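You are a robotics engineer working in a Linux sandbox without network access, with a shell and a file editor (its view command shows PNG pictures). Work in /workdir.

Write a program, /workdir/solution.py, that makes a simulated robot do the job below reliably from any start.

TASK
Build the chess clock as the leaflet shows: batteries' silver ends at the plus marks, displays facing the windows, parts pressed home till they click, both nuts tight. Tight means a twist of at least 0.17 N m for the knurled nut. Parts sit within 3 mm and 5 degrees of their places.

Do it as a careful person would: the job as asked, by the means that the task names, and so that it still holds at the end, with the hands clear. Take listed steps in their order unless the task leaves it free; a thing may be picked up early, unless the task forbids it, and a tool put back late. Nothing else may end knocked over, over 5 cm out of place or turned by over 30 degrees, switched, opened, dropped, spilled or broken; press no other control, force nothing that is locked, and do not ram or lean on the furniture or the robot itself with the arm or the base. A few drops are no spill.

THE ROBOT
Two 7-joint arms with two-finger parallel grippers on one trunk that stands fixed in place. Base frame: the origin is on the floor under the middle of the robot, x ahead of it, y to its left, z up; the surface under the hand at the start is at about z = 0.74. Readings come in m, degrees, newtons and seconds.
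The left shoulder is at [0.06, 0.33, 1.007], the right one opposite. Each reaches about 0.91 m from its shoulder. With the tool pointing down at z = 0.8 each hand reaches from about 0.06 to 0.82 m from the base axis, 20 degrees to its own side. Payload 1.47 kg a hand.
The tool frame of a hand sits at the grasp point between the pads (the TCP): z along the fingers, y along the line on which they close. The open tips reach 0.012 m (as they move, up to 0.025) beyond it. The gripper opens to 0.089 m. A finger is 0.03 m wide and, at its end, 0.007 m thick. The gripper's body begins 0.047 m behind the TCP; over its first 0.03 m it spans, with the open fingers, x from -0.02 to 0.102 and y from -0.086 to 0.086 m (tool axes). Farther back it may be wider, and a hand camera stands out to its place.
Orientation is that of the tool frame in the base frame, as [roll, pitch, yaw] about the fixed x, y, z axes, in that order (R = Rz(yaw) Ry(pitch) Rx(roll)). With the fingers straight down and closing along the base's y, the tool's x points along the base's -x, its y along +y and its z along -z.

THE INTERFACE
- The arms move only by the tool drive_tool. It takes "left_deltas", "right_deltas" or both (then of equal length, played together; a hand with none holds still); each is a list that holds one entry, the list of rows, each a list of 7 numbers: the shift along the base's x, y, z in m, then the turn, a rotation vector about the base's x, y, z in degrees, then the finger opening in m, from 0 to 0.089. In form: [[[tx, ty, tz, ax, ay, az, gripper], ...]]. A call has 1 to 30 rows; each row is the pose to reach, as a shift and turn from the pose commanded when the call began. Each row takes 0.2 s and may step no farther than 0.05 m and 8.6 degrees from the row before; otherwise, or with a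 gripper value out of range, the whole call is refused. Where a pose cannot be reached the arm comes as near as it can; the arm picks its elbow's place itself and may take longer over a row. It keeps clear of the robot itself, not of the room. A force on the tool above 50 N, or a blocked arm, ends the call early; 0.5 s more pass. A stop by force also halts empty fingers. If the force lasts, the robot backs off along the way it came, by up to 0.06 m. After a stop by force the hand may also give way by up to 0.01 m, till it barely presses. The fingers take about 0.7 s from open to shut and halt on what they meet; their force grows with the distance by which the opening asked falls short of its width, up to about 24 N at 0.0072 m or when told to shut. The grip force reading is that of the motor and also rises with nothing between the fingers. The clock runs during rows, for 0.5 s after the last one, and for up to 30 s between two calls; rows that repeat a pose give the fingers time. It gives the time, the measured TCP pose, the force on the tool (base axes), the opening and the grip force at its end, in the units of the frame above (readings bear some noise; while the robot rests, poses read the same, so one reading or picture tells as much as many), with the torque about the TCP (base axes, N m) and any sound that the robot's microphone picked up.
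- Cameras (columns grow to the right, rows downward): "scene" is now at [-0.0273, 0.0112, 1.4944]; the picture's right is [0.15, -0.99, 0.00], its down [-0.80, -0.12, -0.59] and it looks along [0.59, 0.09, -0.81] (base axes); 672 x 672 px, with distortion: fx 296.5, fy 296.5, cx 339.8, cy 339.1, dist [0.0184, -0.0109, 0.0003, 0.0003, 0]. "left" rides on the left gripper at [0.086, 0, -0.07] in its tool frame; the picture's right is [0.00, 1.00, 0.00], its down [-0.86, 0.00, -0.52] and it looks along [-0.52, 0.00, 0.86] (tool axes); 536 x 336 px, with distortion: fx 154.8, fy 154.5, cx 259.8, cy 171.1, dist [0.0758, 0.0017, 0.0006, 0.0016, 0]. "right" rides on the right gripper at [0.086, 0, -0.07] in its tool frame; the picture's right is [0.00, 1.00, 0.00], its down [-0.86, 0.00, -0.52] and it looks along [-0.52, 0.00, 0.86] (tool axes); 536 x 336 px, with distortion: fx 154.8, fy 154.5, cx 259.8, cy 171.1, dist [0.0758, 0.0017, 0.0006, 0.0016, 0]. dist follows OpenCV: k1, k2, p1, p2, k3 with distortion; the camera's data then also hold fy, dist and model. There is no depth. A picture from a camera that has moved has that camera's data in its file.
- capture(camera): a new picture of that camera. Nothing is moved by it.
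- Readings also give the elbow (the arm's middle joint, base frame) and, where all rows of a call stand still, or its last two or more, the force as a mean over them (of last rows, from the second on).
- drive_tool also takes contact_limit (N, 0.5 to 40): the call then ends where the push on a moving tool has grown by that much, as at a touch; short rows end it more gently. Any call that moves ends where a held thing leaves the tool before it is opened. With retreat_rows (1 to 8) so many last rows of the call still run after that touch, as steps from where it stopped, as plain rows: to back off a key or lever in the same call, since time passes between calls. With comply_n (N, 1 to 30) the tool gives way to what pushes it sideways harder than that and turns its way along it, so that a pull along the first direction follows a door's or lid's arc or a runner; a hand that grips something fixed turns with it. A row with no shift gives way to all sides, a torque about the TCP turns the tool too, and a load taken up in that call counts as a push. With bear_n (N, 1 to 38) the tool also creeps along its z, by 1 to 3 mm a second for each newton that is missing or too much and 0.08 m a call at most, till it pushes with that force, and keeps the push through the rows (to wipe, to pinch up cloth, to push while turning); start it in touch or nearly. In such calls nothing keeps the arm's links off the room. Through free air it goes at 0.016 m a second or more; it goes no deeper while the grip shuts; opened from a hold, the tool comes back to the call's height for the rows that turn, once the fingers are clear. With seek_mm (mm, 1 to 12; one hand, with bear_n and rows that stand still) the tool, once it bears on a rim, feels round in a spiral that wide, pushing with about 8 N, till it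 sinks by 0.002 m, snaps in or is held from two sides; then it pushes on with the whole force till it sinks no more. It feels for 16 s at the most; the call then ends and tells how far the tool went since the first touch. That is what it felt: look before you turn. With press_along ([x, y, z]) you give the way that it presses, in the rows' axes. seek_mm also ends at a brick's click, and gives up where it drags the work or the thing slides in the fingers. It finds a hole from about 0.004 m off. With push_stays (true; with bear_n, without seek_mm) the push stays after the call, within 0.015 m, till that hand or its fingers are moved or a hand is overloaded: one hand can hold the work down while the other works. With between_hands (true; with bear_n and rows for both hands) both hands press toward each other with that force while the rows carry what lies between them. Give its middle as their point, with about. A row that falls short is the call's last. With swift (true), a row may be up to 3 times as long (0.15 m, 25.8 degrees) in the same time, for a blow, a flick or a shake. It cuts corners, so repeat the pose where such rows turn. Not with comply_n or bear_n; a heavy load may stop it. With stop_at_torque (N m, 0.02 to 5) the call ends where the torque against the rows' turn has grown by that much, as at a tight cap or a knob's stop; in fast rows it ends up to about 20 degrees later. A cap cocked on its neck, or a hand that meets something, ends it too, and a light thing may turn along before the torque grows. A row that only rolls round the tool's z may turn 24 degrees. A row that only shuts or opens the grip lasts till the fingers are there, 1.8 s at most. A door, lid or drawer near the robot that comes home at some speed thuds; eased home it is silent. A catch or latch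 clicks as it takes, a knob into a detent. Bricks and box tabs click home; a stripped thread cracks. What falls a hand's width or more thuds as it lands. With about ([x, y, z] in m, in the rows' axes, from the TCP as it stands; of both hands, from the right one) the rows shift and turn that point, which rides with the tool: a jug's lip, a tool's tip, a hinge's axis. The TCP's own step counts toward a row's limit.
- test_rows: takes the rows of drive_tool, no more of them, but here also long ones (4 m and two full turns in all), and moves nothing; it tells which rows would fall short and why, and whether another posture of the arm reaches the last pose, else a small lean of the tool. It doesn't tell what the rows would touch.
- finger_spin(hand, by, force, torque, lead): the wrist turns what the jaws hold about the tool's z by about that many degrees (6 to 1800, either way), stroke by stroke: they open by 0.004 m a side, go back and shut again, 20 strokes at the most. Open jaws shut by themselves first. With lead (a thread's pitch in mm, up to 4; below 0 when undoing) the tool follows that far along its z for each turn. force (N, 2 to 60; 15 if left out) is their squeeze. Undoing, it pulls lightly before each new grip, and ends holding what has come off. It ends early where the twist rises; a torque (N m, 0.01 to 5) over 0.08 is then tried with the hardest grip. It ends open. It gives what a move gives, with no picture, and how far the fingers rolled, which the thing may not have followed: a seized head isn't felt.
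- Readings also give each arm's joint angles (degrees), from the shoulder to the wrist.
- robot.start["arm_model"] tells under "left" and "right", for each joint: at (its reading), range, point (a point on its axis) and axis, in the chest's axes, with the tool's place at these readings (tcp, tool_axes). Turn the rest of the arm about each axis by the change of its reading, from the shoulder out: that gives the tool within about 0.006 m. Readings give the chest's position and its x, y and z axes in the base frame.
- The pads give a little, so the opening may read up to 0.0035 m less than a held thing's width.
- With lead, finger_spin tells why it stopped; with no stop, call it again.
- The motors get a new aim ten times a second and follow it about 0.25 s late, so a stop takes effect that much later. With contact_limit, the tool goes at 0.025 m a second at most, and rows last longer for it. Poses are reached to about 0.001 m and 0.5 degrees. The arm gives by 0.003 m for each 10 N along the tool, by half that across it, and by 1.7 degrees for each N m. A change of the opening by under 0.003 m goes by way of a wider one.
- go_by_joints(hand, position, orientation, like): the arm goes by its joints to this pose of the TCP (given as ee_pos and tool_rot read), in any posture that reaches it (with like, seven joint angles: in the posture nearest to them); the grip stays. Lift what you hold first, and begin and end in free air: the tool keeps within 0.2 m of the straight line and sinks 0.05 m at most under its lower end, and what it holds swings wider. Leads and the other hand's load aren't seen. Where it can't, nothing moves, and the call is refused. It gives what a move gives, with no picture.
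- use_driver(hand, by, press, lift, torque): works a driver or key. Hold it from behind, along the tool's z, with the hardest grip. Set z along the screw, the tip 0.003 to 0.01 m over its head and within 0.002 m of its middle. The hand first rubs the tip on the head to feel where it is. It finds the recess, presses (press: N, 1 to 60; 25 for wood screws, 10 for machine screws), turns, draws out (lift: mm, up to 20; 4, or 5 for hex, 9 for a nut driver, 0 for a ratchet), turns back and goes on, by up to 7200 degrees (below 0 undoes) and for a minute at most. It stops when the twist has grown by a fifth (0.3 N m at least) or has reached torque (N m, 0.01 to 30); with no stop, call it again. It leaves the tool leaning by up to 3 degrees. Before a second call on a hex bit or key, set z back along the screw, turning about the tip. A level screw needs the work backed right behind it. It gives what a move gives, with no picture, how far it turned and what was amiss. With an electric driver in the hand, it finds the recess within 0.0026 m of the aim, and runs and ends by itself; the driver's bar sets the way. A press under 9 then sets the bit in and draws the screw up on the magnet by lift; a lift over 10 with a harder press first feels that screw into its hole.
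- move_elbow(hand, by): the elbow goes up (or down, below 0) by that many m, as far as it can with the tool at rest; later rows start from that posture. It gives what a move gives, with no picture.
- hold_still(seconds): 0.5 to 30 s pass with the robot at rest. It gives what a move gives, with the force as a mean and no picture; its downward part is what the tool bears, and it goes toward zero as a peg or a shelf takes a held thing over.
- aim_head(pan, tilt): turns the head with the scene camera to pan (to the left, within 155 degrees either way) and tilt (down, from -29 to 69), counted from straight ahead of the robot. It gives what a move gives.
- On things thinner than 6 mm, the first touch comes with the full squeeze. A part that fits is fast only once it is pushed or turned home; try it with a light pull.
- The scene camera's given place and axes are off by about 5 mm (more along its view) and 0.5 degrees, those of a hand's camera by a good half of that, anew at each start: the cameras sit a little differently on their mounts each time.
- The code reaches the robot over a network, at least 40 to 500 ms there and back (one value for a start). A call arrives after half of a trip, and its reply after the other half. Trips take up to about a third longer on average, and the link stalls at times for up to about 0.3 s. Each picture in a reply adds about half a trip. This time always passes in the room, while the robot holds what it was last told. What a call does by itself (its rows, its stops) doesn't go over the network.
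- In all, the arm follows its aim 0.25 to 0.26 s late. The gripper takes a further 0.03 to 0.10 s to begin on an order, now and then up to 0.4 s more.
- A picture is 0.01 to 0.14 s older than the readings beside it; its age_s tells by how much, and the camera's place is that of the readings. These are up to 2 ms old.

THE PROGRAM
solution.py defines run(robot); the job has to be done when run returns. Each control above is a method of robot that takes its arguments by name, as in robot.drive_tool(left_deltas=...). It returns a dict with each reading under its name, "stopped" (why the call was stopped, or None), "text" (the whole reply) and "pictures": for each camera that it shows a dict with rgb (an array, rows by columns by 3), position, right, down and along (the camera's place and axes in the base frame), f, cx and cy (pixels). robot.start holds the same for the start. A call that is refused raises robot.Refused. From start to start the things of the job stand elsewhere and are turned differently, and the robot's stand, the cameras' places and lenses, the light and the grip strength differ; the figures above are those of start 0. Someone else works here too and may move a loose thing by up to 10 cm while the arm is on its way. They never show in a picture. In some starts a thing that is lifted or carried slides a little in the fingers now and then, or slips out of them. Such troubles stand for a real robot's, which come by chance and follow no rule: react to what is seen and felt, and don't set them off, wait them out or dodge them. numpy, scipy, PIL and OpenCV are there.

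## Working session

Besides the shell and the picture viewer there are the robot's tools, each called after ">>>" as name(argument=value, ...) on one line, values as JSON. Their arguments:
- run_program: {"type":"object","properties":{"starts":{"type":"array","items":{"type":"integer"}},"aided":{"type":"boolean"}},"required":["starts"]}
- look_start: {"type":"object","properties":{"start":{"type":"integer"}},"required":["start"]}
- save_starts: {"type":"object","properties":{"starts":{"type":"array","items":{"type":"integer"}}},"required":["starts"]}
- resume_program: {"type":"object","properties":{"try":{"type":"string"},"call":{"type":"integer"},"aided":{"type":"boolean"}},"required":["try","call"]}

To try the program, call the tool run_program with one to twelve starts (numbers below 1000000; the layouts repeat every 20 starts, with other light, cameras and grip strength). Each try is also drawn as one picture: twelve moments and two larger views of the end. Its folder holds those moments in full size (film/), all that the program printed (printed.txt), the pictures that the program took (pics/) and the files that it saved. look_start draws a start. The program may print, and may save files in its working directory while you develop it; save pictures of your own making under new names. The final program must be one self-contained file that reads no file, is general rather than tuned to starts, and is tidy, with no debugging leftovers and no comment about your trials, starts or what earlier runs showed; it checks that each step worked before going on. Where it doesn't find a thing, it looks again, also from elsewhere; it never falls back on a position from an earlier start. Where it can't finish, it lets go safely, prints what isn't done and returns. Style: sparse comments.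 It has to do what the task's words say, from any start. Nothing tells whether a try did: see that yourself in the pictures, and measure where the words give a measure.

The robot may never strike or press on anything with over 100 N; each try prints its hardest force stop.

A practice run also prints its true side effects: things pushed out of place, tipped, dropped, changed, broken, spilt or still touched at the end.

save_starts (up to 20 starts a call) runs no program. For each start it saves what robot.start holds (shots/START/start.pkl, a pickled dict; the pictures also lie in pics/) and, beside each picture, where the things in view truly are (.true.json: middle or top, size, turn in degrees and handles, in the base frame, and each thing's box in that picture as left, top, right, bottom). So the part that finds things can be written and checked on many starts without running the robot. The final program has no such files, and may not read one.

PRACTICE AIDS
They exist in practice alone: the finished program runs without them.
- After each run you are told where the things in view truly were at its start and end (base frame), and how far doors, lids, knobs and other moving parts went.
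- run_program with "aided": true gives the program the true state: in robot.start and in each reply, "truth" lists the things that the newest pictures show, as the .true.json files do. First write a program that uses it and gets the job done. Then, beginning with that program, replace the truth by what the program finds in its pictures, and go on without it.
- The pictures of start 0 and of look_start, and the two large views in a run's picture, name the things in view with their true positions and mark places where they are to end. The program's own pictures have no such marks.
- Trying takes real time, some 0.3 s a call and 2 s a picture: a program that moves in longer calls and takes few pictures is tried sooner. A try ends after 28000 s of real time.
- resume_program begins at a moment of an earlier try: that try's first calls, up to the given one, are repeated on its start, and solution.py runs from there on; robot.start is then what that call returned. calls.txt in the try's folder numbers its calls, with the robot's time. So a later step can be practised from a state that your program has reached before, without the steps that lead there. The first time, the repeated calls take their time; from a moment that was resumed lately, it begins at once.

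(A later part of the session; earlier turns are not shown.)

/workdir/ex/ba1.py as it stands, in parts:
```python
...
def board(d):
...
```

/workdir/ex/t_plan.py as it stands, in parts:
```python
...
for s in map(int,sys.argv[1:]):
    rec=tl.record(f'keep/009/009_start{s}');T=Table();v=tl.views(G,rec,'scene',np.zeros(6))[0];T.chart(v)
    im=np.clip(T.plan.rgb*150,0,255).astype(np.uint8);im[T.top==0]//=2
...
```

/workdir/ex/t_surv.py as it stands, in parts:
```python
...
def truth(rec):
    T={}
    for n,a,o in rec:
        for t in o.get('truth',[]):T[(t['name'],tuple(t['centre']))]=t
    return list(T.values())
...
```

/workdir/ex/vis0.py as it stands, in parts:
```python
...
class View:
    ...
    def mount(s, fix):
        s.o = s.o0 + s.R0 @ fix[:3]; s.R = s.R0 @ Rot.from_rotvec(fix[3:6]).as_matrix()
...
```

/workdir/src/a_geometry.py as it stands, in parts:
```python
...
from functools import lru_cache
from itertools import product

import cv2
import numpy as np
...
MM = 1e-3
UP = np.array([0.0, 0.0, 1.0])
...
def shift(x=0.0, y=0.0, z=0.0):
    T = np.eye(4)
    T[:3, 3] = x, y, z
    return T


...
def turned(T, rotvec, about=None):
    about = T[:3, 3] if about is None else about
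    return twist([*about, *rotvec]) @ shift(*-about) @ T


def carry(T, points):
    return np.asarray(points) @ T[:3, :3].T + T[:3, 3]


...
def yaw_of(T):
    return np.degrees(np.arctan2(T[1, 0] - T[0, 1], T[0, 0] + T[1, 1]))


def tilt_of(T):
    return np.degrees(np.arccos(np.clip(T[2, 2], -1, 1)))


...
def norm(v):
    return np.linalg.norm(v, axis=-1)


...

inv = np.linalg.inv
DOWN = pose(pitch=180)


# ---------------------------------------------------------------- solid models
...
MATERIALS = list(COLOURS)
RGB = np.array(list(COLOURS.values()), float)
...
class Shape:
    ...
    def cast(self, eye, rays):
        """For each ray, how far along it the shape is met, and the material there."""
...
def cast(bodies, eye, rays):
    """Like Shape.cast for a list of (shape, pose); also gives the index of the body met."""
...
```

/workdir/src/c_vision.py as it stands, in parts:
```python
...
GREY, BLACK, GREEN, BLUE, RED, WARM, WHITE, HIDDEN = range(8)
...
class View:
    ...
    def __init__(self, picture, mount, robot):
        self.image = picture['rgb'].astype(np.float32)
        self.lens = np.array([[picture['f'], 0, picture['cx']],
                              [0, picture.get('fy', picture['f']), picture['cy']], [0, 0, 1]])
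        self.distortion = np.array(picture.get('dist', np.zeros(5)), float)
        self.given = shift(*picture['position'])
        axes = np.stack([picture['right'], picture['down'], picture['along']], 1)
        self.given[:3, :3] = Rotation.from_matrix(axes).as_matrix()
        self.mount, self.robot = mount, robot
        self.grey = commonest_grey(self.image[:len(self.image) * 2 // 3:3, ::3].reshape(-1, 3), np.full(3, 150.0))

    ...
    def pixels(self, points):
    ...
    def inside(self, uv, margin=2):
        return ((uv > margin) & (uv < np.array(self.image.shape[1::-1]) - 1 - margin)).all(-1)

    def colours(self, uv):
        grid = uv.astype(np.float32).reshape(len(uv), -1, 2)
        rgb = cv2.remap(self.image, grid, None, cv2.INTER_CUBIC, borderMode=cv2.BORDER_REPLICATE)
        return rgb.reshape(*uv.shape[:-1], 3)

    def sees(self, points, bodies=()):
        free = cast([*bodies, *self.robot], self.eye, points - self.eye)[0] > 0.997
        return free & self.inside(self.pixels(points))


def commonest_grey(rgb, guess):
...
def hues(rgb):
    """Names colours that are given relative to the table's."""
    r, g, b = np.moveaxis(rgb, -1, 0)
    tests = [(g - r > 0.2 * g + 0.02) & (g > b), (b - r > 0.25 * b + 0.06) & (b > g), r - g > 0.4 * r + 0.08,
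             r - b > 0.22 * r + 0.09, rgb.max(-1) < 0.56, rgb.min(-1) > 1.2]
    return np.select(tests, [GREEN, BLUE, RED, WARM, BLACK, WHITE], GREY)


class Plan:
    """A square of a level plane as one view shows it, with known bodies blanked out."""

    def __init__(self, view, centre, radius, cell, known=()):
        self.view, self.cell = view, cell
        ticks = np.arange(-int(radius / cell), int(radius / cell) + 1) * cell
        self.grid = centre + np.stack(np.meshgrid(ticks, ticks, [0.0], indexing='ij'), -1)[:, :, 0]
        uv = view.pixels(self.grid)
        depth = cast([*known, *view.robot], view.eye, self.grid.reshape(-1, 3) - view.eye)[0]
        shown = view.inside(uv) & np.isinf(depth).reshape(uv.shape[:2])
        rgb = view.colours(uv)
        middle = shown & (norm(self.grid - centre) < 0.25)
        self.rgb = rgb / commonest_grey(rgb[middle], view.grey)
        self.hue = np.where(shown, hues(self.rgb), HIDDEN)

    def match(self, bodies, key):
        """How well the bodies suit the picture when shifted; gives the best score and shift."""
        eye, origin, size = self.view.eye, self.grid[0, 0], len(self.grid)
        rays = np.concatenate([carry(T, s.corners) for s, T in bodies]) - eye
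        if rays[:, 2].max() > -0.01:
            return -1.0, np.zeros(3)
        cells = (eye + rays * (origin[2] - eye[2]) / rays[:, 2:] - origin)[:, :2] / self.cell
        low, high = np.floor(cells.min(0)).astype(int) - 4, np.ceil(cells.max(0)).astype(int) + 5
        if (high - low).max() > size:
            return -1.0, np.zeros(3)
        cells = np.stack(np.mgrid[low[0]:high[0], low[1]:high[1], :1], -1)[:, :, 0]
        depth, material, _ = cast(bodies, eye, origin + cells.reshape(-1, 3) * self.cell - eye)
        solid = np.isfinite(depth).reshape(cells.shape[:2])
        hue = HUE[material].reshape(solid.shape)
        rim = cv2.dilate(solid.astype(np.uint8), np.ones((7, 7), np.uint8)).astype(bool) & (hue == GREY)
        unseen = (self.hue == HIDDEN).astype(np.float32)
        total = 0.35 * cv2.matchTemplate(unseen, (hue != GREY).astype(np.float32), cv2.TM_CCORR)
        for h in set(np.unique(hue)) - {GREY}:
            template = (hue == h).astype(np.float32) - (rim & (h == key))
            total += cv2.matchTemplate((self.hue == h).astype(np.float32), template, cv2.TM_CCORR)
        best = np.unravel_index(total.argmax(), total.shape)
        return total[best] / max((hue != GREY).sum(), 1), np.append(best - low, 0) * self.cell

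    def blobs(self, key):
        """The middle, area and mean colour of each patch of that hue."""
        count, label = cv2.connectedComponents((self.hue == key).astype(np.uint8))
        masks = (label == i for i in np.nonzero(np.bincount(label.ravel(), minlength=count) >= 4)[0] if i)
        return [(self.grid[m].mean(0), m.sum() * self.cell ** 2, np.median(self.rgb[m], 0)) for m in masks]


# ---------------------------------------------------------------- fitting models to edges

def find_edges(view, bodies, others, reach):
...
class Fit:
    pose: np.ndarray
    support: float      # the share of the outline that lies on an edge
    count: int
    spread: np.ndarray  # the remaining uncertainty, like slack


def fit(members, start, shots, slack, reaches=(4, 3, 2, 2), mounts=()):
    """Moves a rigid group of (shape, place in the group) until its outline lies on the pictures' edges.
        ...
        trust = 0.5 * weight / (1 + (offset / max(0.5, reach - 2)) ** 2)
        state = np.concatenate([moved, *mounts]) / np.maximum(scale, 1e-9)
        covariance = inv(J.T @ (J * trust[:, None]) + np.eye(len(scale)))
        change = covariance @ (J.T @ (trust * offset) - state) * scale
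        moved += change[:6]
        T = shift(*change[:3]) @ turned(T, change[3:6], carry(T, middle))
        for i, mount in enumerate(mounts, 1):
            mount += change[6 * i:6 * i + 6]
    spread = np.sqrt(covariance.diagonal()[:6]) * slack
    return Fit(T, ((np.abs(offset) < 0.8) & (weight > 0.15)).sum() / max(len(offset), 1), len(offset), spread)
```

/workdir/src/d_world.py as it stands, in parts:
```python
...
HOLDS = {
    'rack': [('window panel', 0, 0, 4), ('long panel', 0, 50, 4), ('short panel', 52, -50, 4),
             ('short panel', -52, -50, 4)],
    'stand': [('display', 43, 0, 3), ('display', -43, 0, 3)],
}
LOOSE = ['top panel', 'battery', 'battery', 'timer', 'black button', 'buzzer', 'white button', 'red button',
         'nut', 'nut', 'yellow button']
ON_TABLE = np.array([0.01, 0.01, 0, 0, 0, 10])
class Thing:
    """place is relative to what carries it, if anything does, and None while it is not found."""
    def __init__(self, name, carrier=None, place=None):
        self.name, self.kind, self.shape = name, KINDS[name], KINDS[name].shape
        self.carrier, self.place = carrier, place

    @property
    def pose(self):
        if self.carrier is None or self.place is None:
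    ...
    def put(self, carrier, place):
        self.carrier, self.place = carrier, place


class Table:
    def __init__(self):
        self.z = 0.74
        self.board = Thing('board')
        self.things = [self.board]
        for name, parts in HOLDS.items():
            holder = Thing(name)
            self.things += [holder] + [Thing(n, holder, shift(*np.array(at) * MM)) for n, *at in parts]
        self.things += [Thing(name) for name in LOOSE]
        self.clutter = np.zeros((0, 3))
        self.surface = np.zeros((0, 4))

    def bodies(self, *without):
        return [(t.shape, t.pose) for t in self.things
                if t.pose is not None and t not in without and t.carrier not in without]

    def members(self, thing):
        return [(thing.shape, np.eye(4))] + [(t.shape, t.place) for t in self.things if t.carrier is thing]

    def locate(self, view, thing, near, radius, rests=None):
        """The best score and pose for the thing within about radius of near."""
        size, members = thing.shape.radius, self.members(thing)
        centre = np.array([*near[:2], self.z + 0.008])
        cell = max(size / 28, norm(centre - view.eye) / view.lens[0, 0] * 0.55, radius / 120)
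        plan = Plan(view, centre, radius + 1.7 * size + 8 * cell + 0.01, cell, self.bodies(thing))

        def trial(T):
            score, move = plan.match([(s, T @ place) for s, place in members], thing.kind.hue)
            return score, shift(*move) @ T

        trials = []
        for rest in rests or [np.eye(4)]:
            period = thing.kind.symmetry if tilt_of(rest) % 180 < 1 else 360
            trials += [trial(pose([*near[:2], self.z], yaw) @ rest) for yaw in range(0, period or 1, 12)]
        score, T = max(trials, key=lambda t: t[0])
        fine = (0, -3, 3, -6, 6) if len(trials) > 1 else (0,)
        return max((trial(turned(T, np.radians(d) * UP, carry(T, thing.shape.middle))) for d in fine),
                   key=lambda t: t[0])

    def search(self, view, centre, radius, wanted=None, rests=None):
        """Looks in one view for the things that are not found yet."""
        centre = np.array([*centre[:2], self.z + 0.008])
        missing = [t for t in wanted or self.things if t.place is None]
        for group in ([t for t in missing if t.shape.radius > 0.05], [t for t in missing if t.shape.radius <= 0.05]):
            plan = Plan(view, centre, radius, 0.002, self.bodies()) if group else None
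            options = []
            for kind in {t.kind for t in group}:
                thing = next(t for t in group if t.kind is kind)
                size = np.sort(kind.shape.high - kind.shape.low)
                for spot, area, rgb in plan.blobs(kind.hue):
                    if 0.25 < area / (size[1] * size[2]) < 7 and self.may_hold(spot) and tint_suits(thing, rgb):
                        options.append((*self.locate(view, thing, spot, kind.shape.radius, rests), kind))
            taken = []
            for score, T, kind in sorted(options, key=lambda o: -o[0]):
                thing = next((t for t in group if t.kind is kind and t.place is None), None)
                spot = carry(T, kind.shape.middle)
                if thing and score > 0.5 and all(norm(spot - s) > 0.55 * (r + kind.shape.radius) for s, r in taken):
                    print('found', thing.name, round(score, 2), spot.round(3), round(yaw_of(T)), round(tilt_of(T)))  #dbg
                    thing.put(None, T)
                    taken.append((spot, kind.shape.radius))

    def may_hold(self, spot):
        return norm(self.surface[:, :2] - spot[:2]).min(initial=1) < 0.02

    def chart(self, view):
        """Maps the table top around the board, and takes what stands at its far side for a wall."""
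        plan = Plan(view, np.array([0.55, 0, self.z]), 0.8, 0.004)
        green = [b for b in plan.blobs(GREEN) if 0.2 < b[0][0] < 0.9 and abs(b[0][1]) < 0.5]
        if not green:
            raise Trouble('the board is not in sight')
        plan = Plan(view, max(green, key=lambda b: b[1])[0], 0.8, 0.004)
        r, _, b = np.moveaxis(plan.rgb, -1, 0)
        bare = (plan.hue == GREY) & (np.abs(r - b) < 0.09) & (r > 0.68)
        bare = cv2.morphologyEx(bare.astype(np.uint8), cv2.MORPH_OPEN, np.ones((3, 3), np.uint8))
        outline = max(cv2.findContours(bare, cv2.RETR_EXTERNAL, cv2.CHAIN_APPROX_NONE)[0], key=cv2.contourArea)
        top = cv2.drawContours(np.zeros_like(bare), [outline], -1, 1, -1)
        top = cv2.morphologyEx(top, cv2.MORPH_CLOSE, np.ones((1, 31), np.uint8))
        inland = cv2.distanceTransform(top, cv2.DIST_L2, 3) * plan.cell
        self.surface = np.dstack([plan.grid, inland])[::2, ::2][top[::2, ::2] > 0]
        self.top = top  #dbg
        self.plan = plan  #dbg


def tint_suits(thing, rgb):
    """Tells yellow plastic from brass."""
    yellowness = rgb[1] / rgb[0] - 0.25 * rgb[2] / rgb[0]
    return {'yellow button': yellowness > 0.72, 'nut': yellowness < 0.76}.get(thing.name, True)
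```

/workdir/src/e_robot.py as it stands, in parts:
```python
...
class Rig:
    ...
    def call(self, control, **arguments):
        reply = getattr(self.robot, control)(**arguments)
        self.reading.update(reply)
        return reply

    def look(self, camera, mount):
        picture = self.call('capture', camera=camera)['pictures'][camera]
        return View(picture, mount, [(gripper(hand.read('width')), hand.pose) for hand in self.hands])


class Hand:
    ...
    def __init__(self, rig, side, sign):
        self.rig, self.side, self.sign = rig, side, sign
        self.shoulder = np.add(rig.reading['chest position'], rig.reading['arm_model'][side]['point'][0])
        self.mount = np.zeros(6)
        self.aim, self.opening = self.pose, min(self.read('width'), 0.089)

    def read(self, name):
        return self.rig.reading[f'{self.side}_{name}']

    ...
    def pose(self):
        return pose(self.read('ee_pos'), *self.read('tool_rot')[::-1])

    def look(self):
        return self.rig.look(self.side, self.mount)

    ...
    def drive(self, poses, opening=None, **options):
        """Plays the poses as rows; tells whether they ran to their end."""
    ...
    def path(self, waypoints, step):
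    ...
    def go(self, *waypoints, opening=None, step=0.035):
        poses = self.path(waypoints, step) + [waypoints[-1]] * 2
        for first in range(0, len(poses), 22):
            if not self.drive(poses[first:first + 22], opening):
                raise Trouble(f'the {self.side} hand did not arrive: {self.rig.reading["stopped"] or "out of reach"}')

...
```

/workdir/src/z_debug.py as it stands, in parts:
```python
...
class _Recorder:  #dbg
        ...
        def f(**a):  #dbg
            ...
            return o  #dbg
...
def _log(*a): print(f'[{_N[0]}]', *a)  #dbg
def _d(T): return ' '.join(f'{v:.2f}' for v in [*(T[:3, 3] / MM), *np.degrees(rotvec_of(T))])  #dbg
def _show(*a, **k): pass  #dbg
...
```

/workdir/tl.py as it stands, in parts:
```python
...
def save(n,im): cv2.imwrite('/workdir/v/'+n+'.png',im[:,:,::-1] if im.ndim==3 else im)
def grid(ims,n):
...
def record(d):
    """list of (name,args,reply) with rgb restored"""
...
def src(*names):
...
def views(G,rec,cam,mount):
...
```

View /workdir/v/a.png

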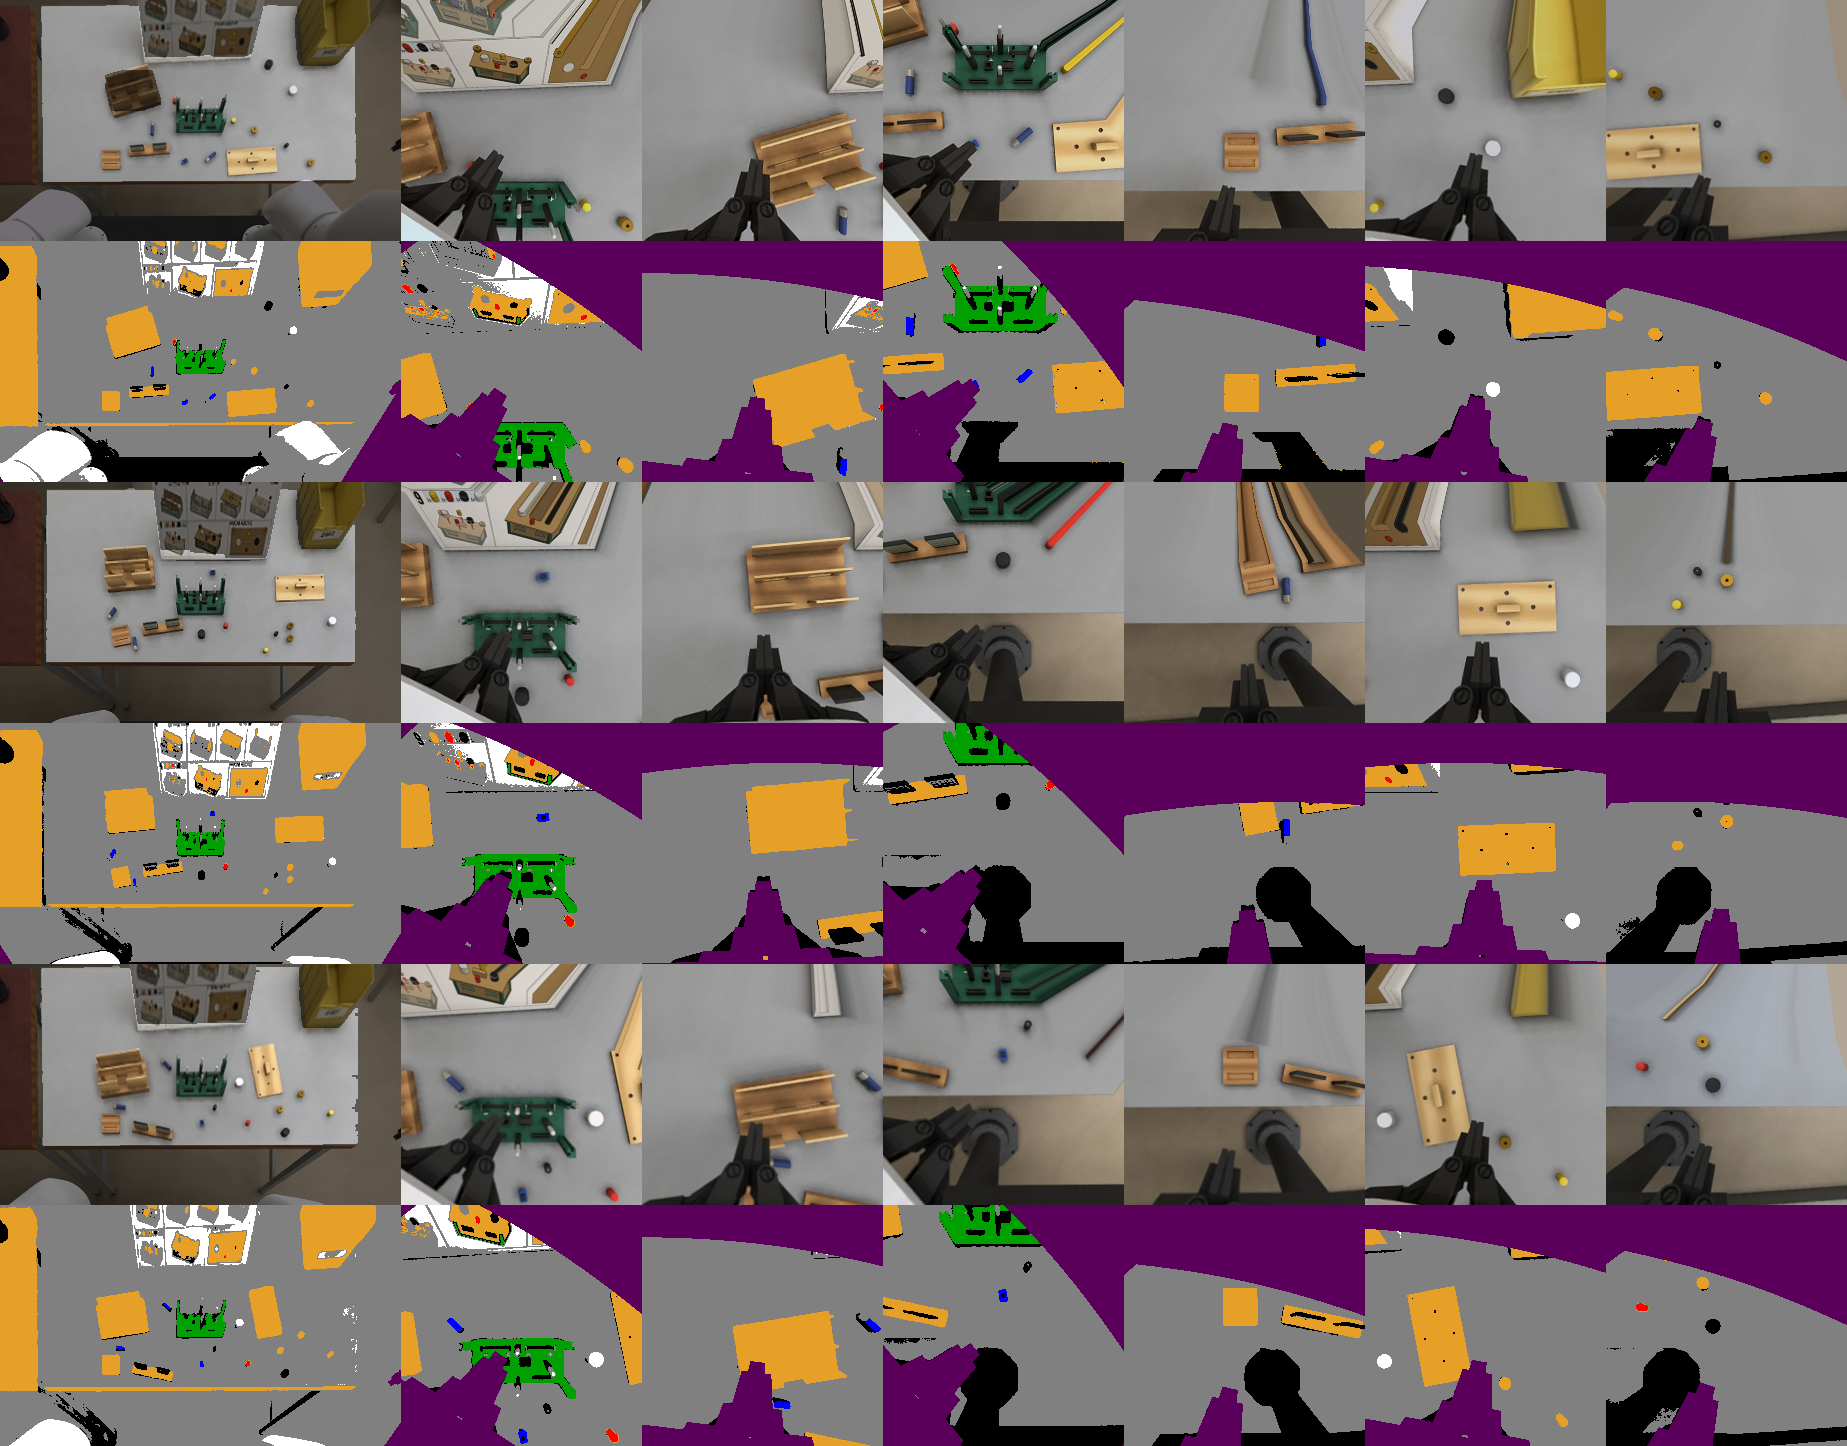

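```bash
cd /workdir && python3 - <<'E'
s=open('src/c_vision.py').read()
a=s.index("class Plan:");b=s.index("    def match(")
s=s[:a]+'''class Plan:
    """A square of a level plane as one view shows it, with known bodies blanked out."""

    def __init__(self, view, centre, radius, cell, known=()):
        self.view, self.cell = view, cell
        ticks = np.arange(-int(radius / cell), int(radius / cell) + 1) * cell
        self.grid = centre + np.stack(np.meshgrid(ticks, ticks, [0.0], indexing='ij'), -1)[:, :, 0]
        uv = view.pixels(self.grid)
        shown = view.inside(uv) & (self.render(view.robot) == 0)
        rgb = view.colours(uv)
        self.rgb = rgb / commonest_grey(rgb[shown & (norm(self.grid - centre) < 0.2)], view.grey)
        self.known = self.render(known) > 0
        self.every_hue = np.where(shown, hues(self.rgb), HIDDEN)
        self.hue = np.where(self.known, HIDDEN, self.every_hue)

    def render(self, bodies):
        eye = self.view.eye
        return cast(bodies, eye, self.grid.reshape(-1, 3) - eye)[1].reshape(self.grid.shape[:2])

    def prefers(self, first, second):
        """From 1 to -1: whether the colours suit the first or the second bodies, where they differ."""
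        a, b = self.render(first), self.render(second)
        differ = (a != b) & (self.hue != HIDDEN)
        seen, a, b = (np.sqrt(np.abs(c[differ])) for c in (self.rgb * RGB[0], RGB[a], RGB[b]))
        return ((norm(seen - b) - norm(seen - a)) / norm(a - b)).sum() / (differ.sum() + 3)

'''+s[b:]
a=s.index("    def blobs(");b=s.index("# ---------------------------------------------------------------- fitting")
s=s[:a]+'''    def blobs(self, key):
        """The middle, area and colour of each patch of that hue that no known body explains."""
        label = cv2.connectedComponents((self.every_hue == key).astype(np.uint8))[1]
        masks = (label == i for i in np.nonzero(np.bincount(label.ravel()) >= 4)[0] if i)
        return [(self.grid[m].mean(0), m.sum() * self.cell ** 2, np.median(self.rgb[m], 0))
                for m in masks if self.known[m].mean() < 0.4]


'''+s[b:]
open('src/c_vision.py','w').write(s)

s=open('src/d_world.py').read()
a=s.index("class Table:")
s=s[:a]+'''class Table:
    def __init__(self):
        self.z = 0.74
        self.board = Thing('board')
        self.things = [self.board]
        for name, parts in HOLDS.items():
            holder = Thing(name)
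            self.things += [holder] + [Thing(n, holder, shift(*np.array(at) * MM)) for n, *at in parts]
        self.things += [Thing(name) for name in LOOSE]
        self.surface = self.inland = self.bare = self.walls = None

    def bodies(self, *without):
        return [(t.shape, t.pose) for t in self.things
                if t.pose is not None and t not in without and t.carrier not in without]

    def members(self, thing, T=SAME):
        return [(thing.shape, T)] + [(t.shape, T @ t.place) for t in self.things if t.carrier is thing]

    def missing(self):
        return [t for t in self.things if t.place is None]

    def locate(self, view, thing, guesses, radius):
        """The best score and pose for the thing, from guesses that are up to radius off."""
        size, middle = thing.shape.radius, thing.shape.middle
        centre = np.array([*carry(guesses[0], middle)[:2], self.z + 0.008])
        cell = max(size / 36, norm(centre - view.eye) / view.lens[0, 0] * 0.55)
        plan = Plan(view, centre, radius + 1.7 * size + 8 * cell + 0.01, cell, self.bodies(thing))

        def trial(T, turn=0):
            T = turned(T, np.radians(turn) * UP, carry(T, middle))
            score, move = plan.match(self.members(thing, T), thing.kind.hue)
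            return score, shift(*move) @ T

        best = max(map(trial, guesses), key=first)
        if len(guesses) > 1:
            best = max((trial(best[1], turn) for turn in (0, -3, 3, -6, 6)), key=first)
            flipped = trial(best[1], 180)
            if plan.prefers(self.members(thing, flipped[1]), self.members(thing, best[1])) > 0:
                best = best[0], flipped[1]
        return best

    def refine(self, view, thing, T):
        return fit(self.members(thing), T, [(view, SAME, self.bodies(thing))], ON_TABLE)

    def track(self, view, thing):
        """Measures a thing that stands on the table anew; tells whether it is about where it was."""
        score, T = self.locate(view, thing, [thing.pose], 0.01)
        result = self.refine(view, thing, T)
        _log('track', thing.name, round(score, 2), round(result.support, 2), result.count, _d(inv(thing.pose) @ result.pose))  #dbg
        _show(view, self.members(thing, result.pose), self.bodies(thing), thing.name)  #dbg
        found = score > 0.45 and result.support > 0.45
        if found:
            thing.place = result.pose
        return found

    def in_sight(self, view, thing):
        return view.sees(carry(thing.pose, thing.shape.points[::5]), self.bodies(thing)).mean()

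    def search(self, view, centre, radius, wanted, close=True):
        """Looks in one view for the wanted things."""
        plan = Plan(view, np.array([*centre[:2], self.z + 0.008]), radius, 0.002 if close else 0.004, self.bodies())
        options = []
        for thing in {t.name: t for t in wanted}.values():
            kind, size = thing.kind, np.sort(thing.shape.high - thing.shape.low)
            for spot, area, rgb in plan.blobs(kind.hue):
                if 0.25 < area / (size[1] * size[2]) < 4 and tint_suits(thing, rgb) and (not close or self.holds(spot)):
                    guesses = [pose([*spot[:2], self.z], yaw) for yaw in range(0, kind.symmetry or 1, 12)]
                    score, T = self.locate(view, thing, guesses, 0.5 * thing.shape.radius)
                    result = self.refine(view, thing, T) if close and score > 0.55 else Fit(T, score, 0)
                    if score > 0.55: _log('  option', thing.name, round(score, 2), round(result.support, 2), spot[:2].round(3))  #dbg
                    options.append(((score + result.support) / 2, result.pose, thing.name, spot))
        taken = []
        for score, T, name, spot in sorted(options, key=first, reverse=True):
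            thing = next((t for t in wanted if t.name == name and t.place is None), None)
            if thing and score > (0.7 if close else 0.55) and all(norm(spot - s) > 0.012 for s in taken):
                _log('found', thing.name, round(score, 2), T[:2, 3].round(3), round(yaw_of(T)), round(tilt_of(T)))  #dbg
                thing.put(None, T)
                taken.append(spot)

    def update(self, view, centre, radius):
        """Checks the things around centre against a close view, and looks there for missing ones."""
        for thing in self.things:
            if thing.carrier is None and thing.place is not None:
                if norm(thing.middle - centre) < radius + thing.shape.radius / 2 and self.in_sight(view, thing) > 0.7:
                    if not self.track(view, thing):
                        thing.place = None
        for large in (True, False):
            wanted = [t for t in self.missing() if t.large == large]
            if wanted:
                self.search(view, centre, 0.2, wanted)

    def holds(self, spot):
        apart = norm(self.surface[:, :2] - spot[:2])
        return apart.min() < 0.01 and self.inland[apart.argmin()] > 0.008

    def chart(self, view):
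        """Maps the table top around the board, and takes what bounds it at the far side for walls."""
        plan = Plan(view, self.board.pose[:3, 3], 0.8, 0.004, self.bodies())
        r, g, b = np.moveaxis(cv2.blur(plan.rgb, (3, 3)), -1, 0)
        even = cv2.morphologyEx(g, cv2.MORPH_GRADIENT, square(3)) < 0.07
        bare = (plan.hue == GREY) & even & (np.abs(r - b) < 0.08) & (np.abs(g - 0.93) < 0.21)
        bare = cv2.morphologyEx(bare.astype(np.uint8), cv2.MORPH_OPEN, square(4))
        covered = cv2.dilate(bare, square(5)) | cv2.dilate(plan.known.astype(np.uint8), square(9))
        outline = max(cv2.findContours(covered, cv2.RETR_EXTERNAL, cv2.CHAIN_APPROX_NONE)[0], key=cv2.contourArea)
        top = cv2.drawContours(np.zeros_like(bare), [outline], -1, 1, -1)
        top = cv2.morphologyEx(top, cv2.MORPH_CLOSE, square(25))
        inland = cv2.distanceTransform(top, cv2.DIST_L2, 3) * plan.cell
        on = top[::2, ::2] > 0
        self.surface, self.inland, self.bare = (a[::2, ::2][on] for a in (plan.grid, inland, bare > 0))
        self.walls = plan.grid[:-1][top[:-1] > top[1:]]
        self.top, self.plan, self.baremap = top, plan, bare  #dbg


def square(size):
    return np.ones((size, size), np.uint8)


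'''+s[s.index("def tint_suits"):]
s=s.replace("""        self.carrier, self.place = carrier, place

    @property
    def pose""","""        self.large = self.shape.radius > 0.05
        self.carrier, self.place = carrier, place

    @property
    def pose""")
open('src/d_world.py','w').write(s)
s=open('src/a_geometry.py').read()
s=s.replace("inv = np.linalg.inv\n","inv = np.linalg.inv\nfirst = itemgetter(0)\nSAME = np.eye(4)\n").replace("from itertools import product\n","from itertools import product\nfrom operator import itemgetter\n")
open('src/a_geometry.py','w').write(s)
s=open('src/c_vision.py').read()
s=s.replace("    spread: np.ndarray  # the remaining uncertainty, like slack\n","").replace("    spread = np.sqrt(covariance.diagonal()[:6]) * slack\n","").replace("len(offset), spread)","len(offset))")
open('src/c_vision.py','w').write(s)
s=open('src/e_robot.py').read()
s=s.replace("for first in range(0, len(poses), 22):\n            if not self.drive(poses[first:first + 22], opening)","for begin in range(0, len(poses), 22):\n            if not self.drive(poses[begin:begin + 22], opening)")
s=s.replace("""    def look(self, camera, mount):
        picture = self.call('capture', camera=camera)['pictures'][camera]
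""","""    def look(self, camera, mount, bias=0.0):
        picture = self.call('capture', camera=camera)['pictures'][camera]
        picture = {**picture, 'position': np.add(picture['position'], bias)}
""").replace("self.mount = np.zeros(6)","self.mount, self.bias = np.zeros(6), np.zeros(3)").replace("pose(self.read('ee_pos'), *","pose(self.read('ee_pos') + self.bias, *").replace("self.rig.look(self.side, self.mount)","self.rig.look(self.side, self.mount, self.bias)")
open('src/e_robot.py','w').write(s)
E
cat > ex/t_chart.py <<'E'
import sys,time;sys.path[:0]=['/workdir']
import tl
exec(tl.src('abcd'));G=globals();_log=print;_show=lambda *a:0
ims=[]
for s in (0,2,5,7,8,9,12,13,15,16,18,19):
    rec=tl.record(f'keep/009/009_start{s}');T=Table();v=tl.views(G,rec,'scene',np.zeros(6))[0];t0=time.time();L=[];_log=lambda *a:L.append(a[1:3]+a[4:5]) if a[0]=='found' else L.append(a[2])
    T.search(v,[.55,0],.6,[T.board],False);T.search(v,T.board.middle,.62,[t for t in T.missing() if t.large],False);T.chart(v);print(s,round(time.time()-t0,1),str(L).replace('np.float64','').replace('np.float32',''))
    im=np.clip(T.plan.rgb*150,0,255).astype(np.uint8);im[T.top==0]//=3;im[(T.top>0)&(T.baremap==0),0]=200
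    ims.append(im[110:310][::-1,::-1])
tl.save('a',tl.grid(ims,4))
E
python3 ex/t_chart.py; head -c 300 runs/008*/printed.txt
```

```text
0 4.8 [(0.74), ('board', (0.74), 0), (0.65), (0.92), (0.86), (0.83), (0.94), (0.83), (0.6), (0.59), ('top panel', (0.94), -132), ('rack', (0.92), 72), ('stand', (0.83), 84)]
2 5.4 [(0.75), ('board', (0.75), 0), (0.92), (0.67), (0.86), (0.65), (0.77), (0.62), (0.79), (0.6), (0.85), (0.9), (0.87), (0.79), ('rack', (0.92), -78), ('top panel', (0.9), -3), ('stand', (0.79), -84)]
5 5.8 [(0.73), ('board', (0.73), 0), (0.68), (0.96), (0.85), (0.83), (0.87), (0.95), (0.87), (0.8), (0.63), (0.61), ('rack', (0.96), -81), ('top panel', (0.95), 12), ('stand', (0.83), 78)]
7 4.8 [(0.75), ('board', (0.75), 0), (0.94), (0.61), (0.85), (0.82), (0.86), (0.86), (0.93), (0.64), (0.6), ('rack', (0.94), 90), ('top panel', (0.93), 63), ('stand', (0.82), 84)]
8 5.7 [(0.71), ('board', (0.71), 0), (0.9), (0.61), (0.85), (0.59), (0.81), (0.82), (0.83), (0.9), (0.73), (0.57), ('top panel', (0.9), -93), ('rack', (0.9), -75), ('stand', (0.81), -81)]
9 5.4 [(0.77), ('board', (0.77), 0), (0.93), (0.59), (0.86), (0.83), (0.85), (0.85), (0.93), (0.62), (0.63), ('rack', (0.93), -102), ('top panel', (0.93), 66), ('stand', (0.83), -90)]
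12 5.3 [(0.74), ('board', (0.74), 0), (0.6), (0.91), (0.86), (0.8), (0.93), (0.86), (0.65), (0.62), ('top panel', (0.93), -87), ('rack', (0.91), -84), ('stand', (0.8), -81)]
13 5.1 [(0.71), ('board', (0.71), 0), (0.94), (0.6), (0.86), (0.57), (0.65), (0.65), (0.82), (0.83), (0.93), (0.88), (0.68), ('rack', (0.94), -102), ('top panel', (0.93), -96), ('stand', (0.82), 78)]
15 5.1 [(0.74), ('board', (0.74), 0), (0.96), (0.64), (0.85), (0.62), (0.81), (0.86), (0.85), (0.95), (0.83), (0.91), (0.89), ('rack', (0.96), -72), ('top panel', (0.95), 90), ('stand', (0.81), -87)]
16 5.6 [(0.7), ('board', (0.7), 0), (0.94), (0.62), (0.59), (0.86), (0.55), (0.81), (0.8), (0.82), (0.94), (0.77), (0.62), ('rack', (0.94), -108), ('top panel', (0.94), -114), ('stand', (0.81), -75)]
18 4.7 [(0.75), ('board', (0.75), 0), (0.74), (0.94), (0.85), (0.82), (0.81), (0.95), (0.85), (0.63), (0.6), ('top panel', (0.95), -84), ('rack', (0.94), -75), ('stand', (0.82), -87)]
19 5.3 [(0.72), ('board', (0.72), 0), (0.63), (0.93), (0.85), (0.8), (0.85), (0.94), (0.86), (0.8), (0.62), (0.62), ('top panel', (0.94), -162), ('rack', (0.93), -99), ('stand', (0.8), 78)]
[-3.6, 28.5, -24.0, 126.7, 75.5, 119.6, -157.3]
SHORT [0.5  0.1  0.95] [0.46 0.24 0.98] ['left hand out of reach, approached as far as the arm can: row 6 (row 6: joint 7 at its end (1 is at the shoulder); short by 0.006 m and 2.0 degrees)', "left joints allow a turn about the tool's z of: [360.0, 0.
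```

View /workdir/v/a.png

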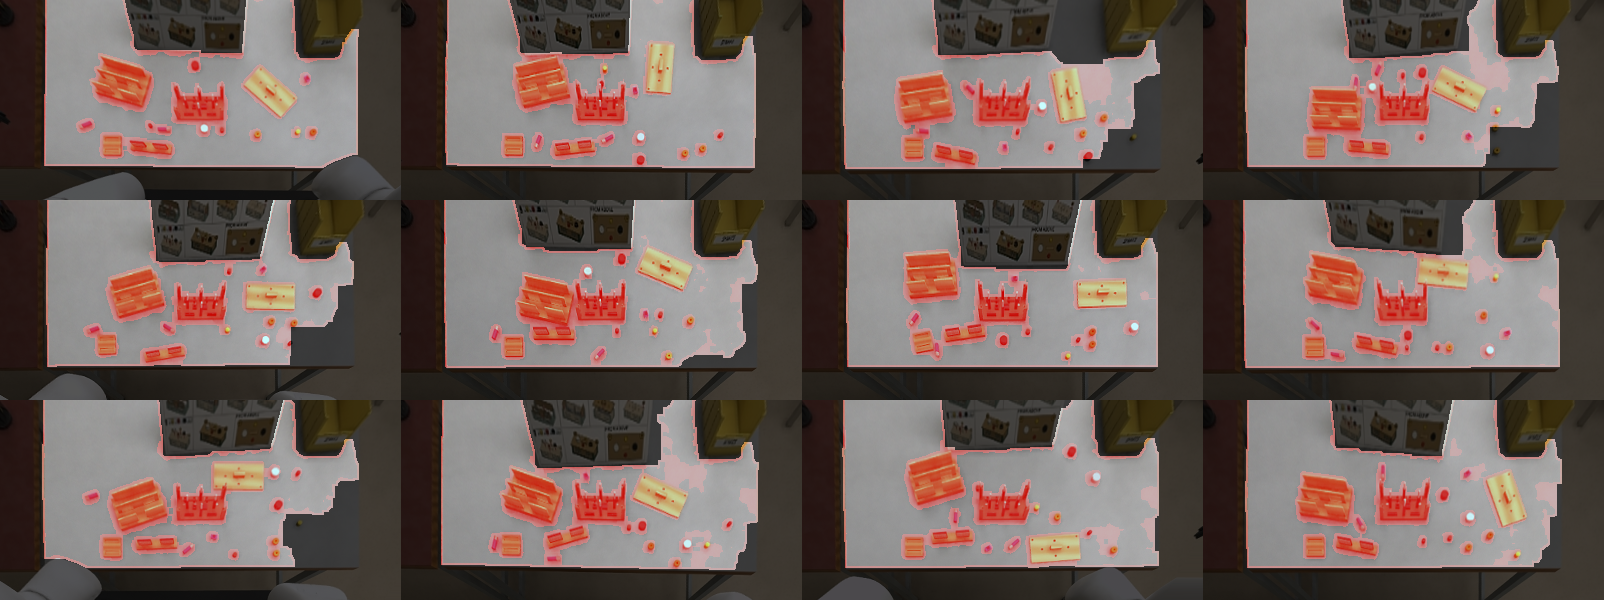

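```bash
cd /workdir && python3 - <<'E'
s=open('src/d_world.py').read()
s=s.replace("bare = (plan.hue == GREY) & even & (np.abs(r - b) < 0.08) & (np.abs(g - 0.93) < 0.21)","bare = (plan.hue != HIDDEN) & even & (np.abs(r - b) < 0.08 * g) & (g > 0.7) & (g < 1.4)")
open('src/d_world.py','w').write(s)
s=open('src/c_vision.py').read()
s=s.replace("""        total = 0.35 * cv2.matchTemplate(unseen, (hue != GREY).astype(np.float32), cv2.TM_CCORR)
        for h in set(np.unique(hue)) - {GREY}:
            template = (hue == h).astype(np.float32) - (rim & (h == key))
            total += cv2.matchTemplate((self.hue == h).astype(np.float32), template, cv2.TM_CCORR)
        best = np.unravel_index(total.argmax(), total.shape)
        return total[best] / max((hue != GREY).sum(), 1), np.append(best - low, 0) * self.cell
""","""        templates = {h: (hue == h) / area for h in {key, *np.unique(hue)} - {GREY}}
        templates[key] -= 0.7 * rim / max(rim.sum(), 1)
        templates[HIDDEN] = 0.4 * (hue != GREY) / area
        total = sum(cv2.matchTemplate((self.hue == h).astype(np.float32), t.astype(np.float32), cv2.TM_CCORR)
                    for h, t in templates.items())
        best = np.unravel_index(total.argmax(), total.shape)
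        return float(total[best]), np.append(best - low, 0) * self.cell
""").replace("        unseen = (self.hue == HIDDEN).astype(np.float32)\n","        area = max((hue != GREY).sum(), 1)\n")
s=s.replace("seen, a, b = (np.sqrt(np.abs(c[differ])) for c in","seen, a, b = (tone(c[differ]) for c in").replace("def prefers(self, first, second)","def prefers(self, these, those)").replace("self.render(first), self.render(second)","self.render(these), self.render(those)").replace("suit the first or the second bodies","suit these or those bodies")
s=s.replace('''class Plan:''','''def tone(rgb):
    """A colour with most of its brightness taken out."""
    level = np.log(np.abs(rgb) + 8)
    return level - 0.8 * level.mean(-1, keepdims=True)


class Plan:''')
open('src/c_vision.py','w').write(s)
E
cat > ex/t_flip.py <<'E'
import sys,time;sys.path[:0]=['/workdir','/workdir/ex']
import tl
from t_surv import truth
exec(tl.src('abcd'));G=globals();_show=lambda *a:0;_log=lambda *a:0;np.set_printoptions(precision=0,suppress=True)
def true_table(rec):
    T=Table();v=tl.views(G,rec,'scene',np.zeros(6))[0];T.search(v,[.55,0],.6,[T.board],False)
    b=T.board.pose[:3,3].copy();t=np.round((b-[.485,0,.74])/.05)*.05+[.485,0,.74];v.mount[:3]=(t-b)@v.given[:3,:3];T.board.place=pose(t)
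    tr=truth(rec);g=lambda n:[x for x in tr if n in x['name']]
    P=lambda x,c=None:pose([*(x['centre'] if c is None else c)[:2],.74],x['yaw'])
    N=lambda n:[t for t in T.things if t.name==n]
    N('rack')[0].place=P(g('window')[0]);N('stand')[0].place=P(g('disp')[0],np.mean([x['centre'] for x in g('disp')],0));N('top panel')[0].place=P(g('top')[0])
    for t,x in zip(N('battery'),g('battery')):t.place=P(x)
    return T,v
if __name__=='__main__':
  C={}
  for s in map(int,sys.argv[1:]):
    rec=tl.record(f'keep/009/009_start{s}');T,v=true_table(rec);vs=[v]+tl.views(G,rec,'left',np.zeros(6))+tl.views(G,rec,'right',np.zeros(6));o=[]
    for t in T.things:
        if t.name not in('rack','stand','top panel','battery'):continue
        o.append('| '+t.name[:3])
        for v in vs:
            if T.in_sight(v,t)<.7 or (v is not vs[0] and norm((v.eye-t.middle)[:2])>.25):continue
            sc,P=T.locate(v,t,[t.pose],.01);f=T.refine(v,t,P);P=f.pose
            pl=Plan(v,carry(P,[0,0,.008]),t.shape.radius*1.6,norm(v.eye-t.middle)/v.lens[0,0]*.7,T.bodies(t))
            F=P@pose([-.0153*(t.name=='battery'),0,0],180)
            o.append(f"{'S' if v is vs[0] else ''}{pl.prefers(T.members(t,P),T.members(t,F)):.2f}({sc*100:.0f},{f.support*100:.0f})")
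            m=pl.render(T.members(t,P))
            for k in np.unique(m)[1:]:C.setdefault((MATERIALS[k],v is vs[0]),[]).append(np.median(pl.rgb[m==k],0)*150)
    print(s,*o)
  for k in sorted(C):print(k,np.median(C[k],0),np.std(C[k],0))
E
export OMP_NUM_THREADS=1; (python3 ex/t_flip.py 0 2 5 7 8 9 > /tmp/o1 2>&1 &  python3 ex/t_flip.py 12 13 15 16 18 19  > /tmp/o2 2>&1; wait; cat /tmp/o1; head -6 /tmp/o2)
```

```text
0 | rac S0.14(92,76) 0.41(67,66) | sta S0.29(81,98) 0.41(86,93) 0.31(90,98) 0.55(82,70) 0.34(81,83) | top S0.02(95,99) 0.17(81,71) | bat S0.53(59,77) 0.66(79,94) 0.58(89,77) 0.64(87,93) 0.16(76,99) 0.64(81,71) 0.64(76,73) 0.60(80,76) | bat S0.43(56,98) 0.58(90,93)
2 | rac S0.35(92,53) -0.03(94,66) 0.11(97,59) | sta S0.31(81,91) 0.42(76,96) 0.54(81,87) 0.06(81,82) 0.48(89,97) 0.35(89,99) 0.55(82,90) | top S0.06(89,86) 0.23(83,99) | bat S0.68(65,79) 0.76(81,71) | bat S0.56(67,89) 0.64(75,95) 0.68(84,81) 0.64(72,94) 0.60(75,94) 0.66(83,83) 0.71(85,87) 0.63(88,78) 0.59(70,93) 0.70(83,79)
5 | rac S0.37(95,57) 0.34(90,66) | sta S0.22(81,96) -0.45(87,82) 0.58(84,72) | top S0.04(93,98) -0.10(93,55) | bat S0.40(53,89) | bat S0.24(40,88) 0.22(70,65) 0.24(76,71) 0.33(75,82) 0.52(70,72) 0.32(76,72) 0.28(74,70)
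7 | rac S0.27(94,73) | sta S0.27(82,94) 0.57(79,86) -0.31(89,82) 0.12(89,81) 0.59(88,85) -0.40(87,77) | top S0.03(93,84) 0.09(94,94) 0.21(95,89) 0.16(95,97) | bat S0.86(60,86) 0.69(88,86) 0.68(85,80) 0.63(85,89) 0.69(80,85) 0.73(84,86) 0.61(84,87) | bat S0.07(57,82) 0.28(82,80) 0.50(86,77) 0.37(71,84) 0.52(83,76)
8 | rac S0.29(90,61) | sta S0.37(80,93) 0.52(75,61) 0.43(83,66) 0.57(90,98) 0.06(88,94) | top S0.08(90,69) 0.04(74,95) | bat S0.51(66,100) 0.53(79,77) | bat S0.66(64,87) 0.56(69,82) 0.69(82,48) 0.37(76,82) 0.75(72,65) 0.28(71,30) 0.44(86,78) 0.70(74,89) 0.76(86,86) 0.61(88,92) 0.71(85,85)
9 | rac S0.28(94,76) 0.39(94,82) 0.38(91,83) 0.19(96,78) 0.52(86,87) | sta S0.29(86,95) -0.46(72,52) 0.37(81,97) 0.50(80,95) 0.60(81,88) 0.13(83,99) | top S0.06(92,88) -0.02(95,100) | bat S0.63(70,85) 0.44(71,95) 0.58(80,89) 0.61(82,84) 0.41(79,96) 0.43(85,80) 0.61(85,88) | bat S0.20(69,87) 0.73(73,78)
('black', False) [48. 43. 37.] [6. 6. 6.]
('black', True) [57. 51. 38.] [4. 3. 2.]
('blue', False) [ 53.  67. 109.] [3. 4. 6.]
('blue', True) [55. 64. 96.] [ 6.  7. 10.]
('hole', False) [88. 71. 53.] [13. 10.  8.]
('hole', True) [139. 110.  68.] [11. 10.  9.]
('lcd', False) [97. 85. 64.] [13. 15. 13.]
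('lcd', True) [75. 73. 58.] [4. 5. 5.]
('rack', False) [139. 105.  68.] [10.  8.  6.]
('rack', True) [120.  87.  56.] [5. 4. 4.]
('steel', False) [125. 120. 111.] [13. 12. 11.]
('steel', True) [125. 122. 115.] [16. 16. 15.]
('wood', False) [175. 140.  90.] [42. 35. 25.]
('wood', True) [156. 125.  85.] [44. 42. 35.]
12 | rac S0.32(92,65) -0.16(95,53) | sta S0.29(82,94) 0.20(81,89) 0.71(76,64) 0.65(79,52) 0.35(83,82) 0.37(89,92) 0.09(89,87) 0.52(89,94) | top S0.10(93,74) 0.21(93,84) | bat S0.65(64,78) 0.70(75,77) | bat S0.63(67,100)
13 | rac S0.33(93,75) 0.03(81,23) | sta S0.27(80,97) 0.52(83,49) 0.69(88,61) 0.51(86,67) 0.56(89,94) 0.59(88,82) 0.60(90,94) 0.47(81,83) | top S0.07(91,97) 0.41(78,67) 0.22(94,89) 0.14(93,95) | bat S0.08(47,91) | bat S0.71(57,87) 0.24(88,81)
15 | rac S0.27(95,61) 0.01(79,80) | sta S0.38(81,92) 0.31(86,93) 0.50(86,94) 0.37(86,95) 0.08(86,95) | top S-0.01(95,99) 0.22(83,77) 0.17(96,75) 0.00(92,87) -0.15(89,73) 0.37(87,97) 0.15(92,93) -0.44(90,60) | bat S0.51(60,100) 0.29(72,91) 0.53(78,79) | bat S0.06(70,80) 0.69(72,86) 0.73(79,85) 0.73(82,73) 0.73(72,86) 0.73(78,80) 0.71(83,87) 0.74(82,82)
16 | rac S0.23(94,77) 0.30(85,77) | sta S0.35(81,96) 0.75(87,94) 0.54(87,84) -0.10(83,93) 0.39(87,87) -0.00(81,94) 0.24(84,95) 0.59(78,88) | top S0.06(92,98) 0.41(93,71) 0.24(94,68) 0.25(95,81) | bat S0.66(73,93) 0.69(84,95) 0.29(81,99) 0.73(84,86) | bat S0.28(74,98) 0.64(89,88)
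18 | rac S0.29(94,59) 0.35(93,49) | sta S0.39(83,94) 0.58(83,77) -0.24(85,92) 0.47(84,91) 0.19(82,96) 0.05(76,82) | top S0.13(95,100) 0.12(94,88) 0.16(95,91) | bat S0.05(62,97) 0.55(75,98) 0.32(81,76) 0.70(77,86) 0.46(76,85) 0.62(86,81) 0.61(85,96) 0.61(80,89) | bat S0.66(70,83) 0.52(79,94) 0.57(81,76) 0.62(82,96) 0.59(83,93) 0.68(74,97) 0.67(81,82)
19 | rac S0.30(93,78) 0.17(91,47) | sta S0.31(81,96) 0.47(75,86) 0.45(85,69) 0.56(81,84) | top S0.12(94,100) 0.15(92,35) | bat S0.68(56,69) 0.75(77,88) 0.70(84,75) 0.23(69,62) 0.72(78,76) 0.54(92,86) 0.68(94,82) 0.46(93,87) | bat S0.67(54,99) 0.67(59,86) 0.81(83,79) 0.76(81,79) 0.75(79,94) 0.70(85,78) 0.68(90,82)
```

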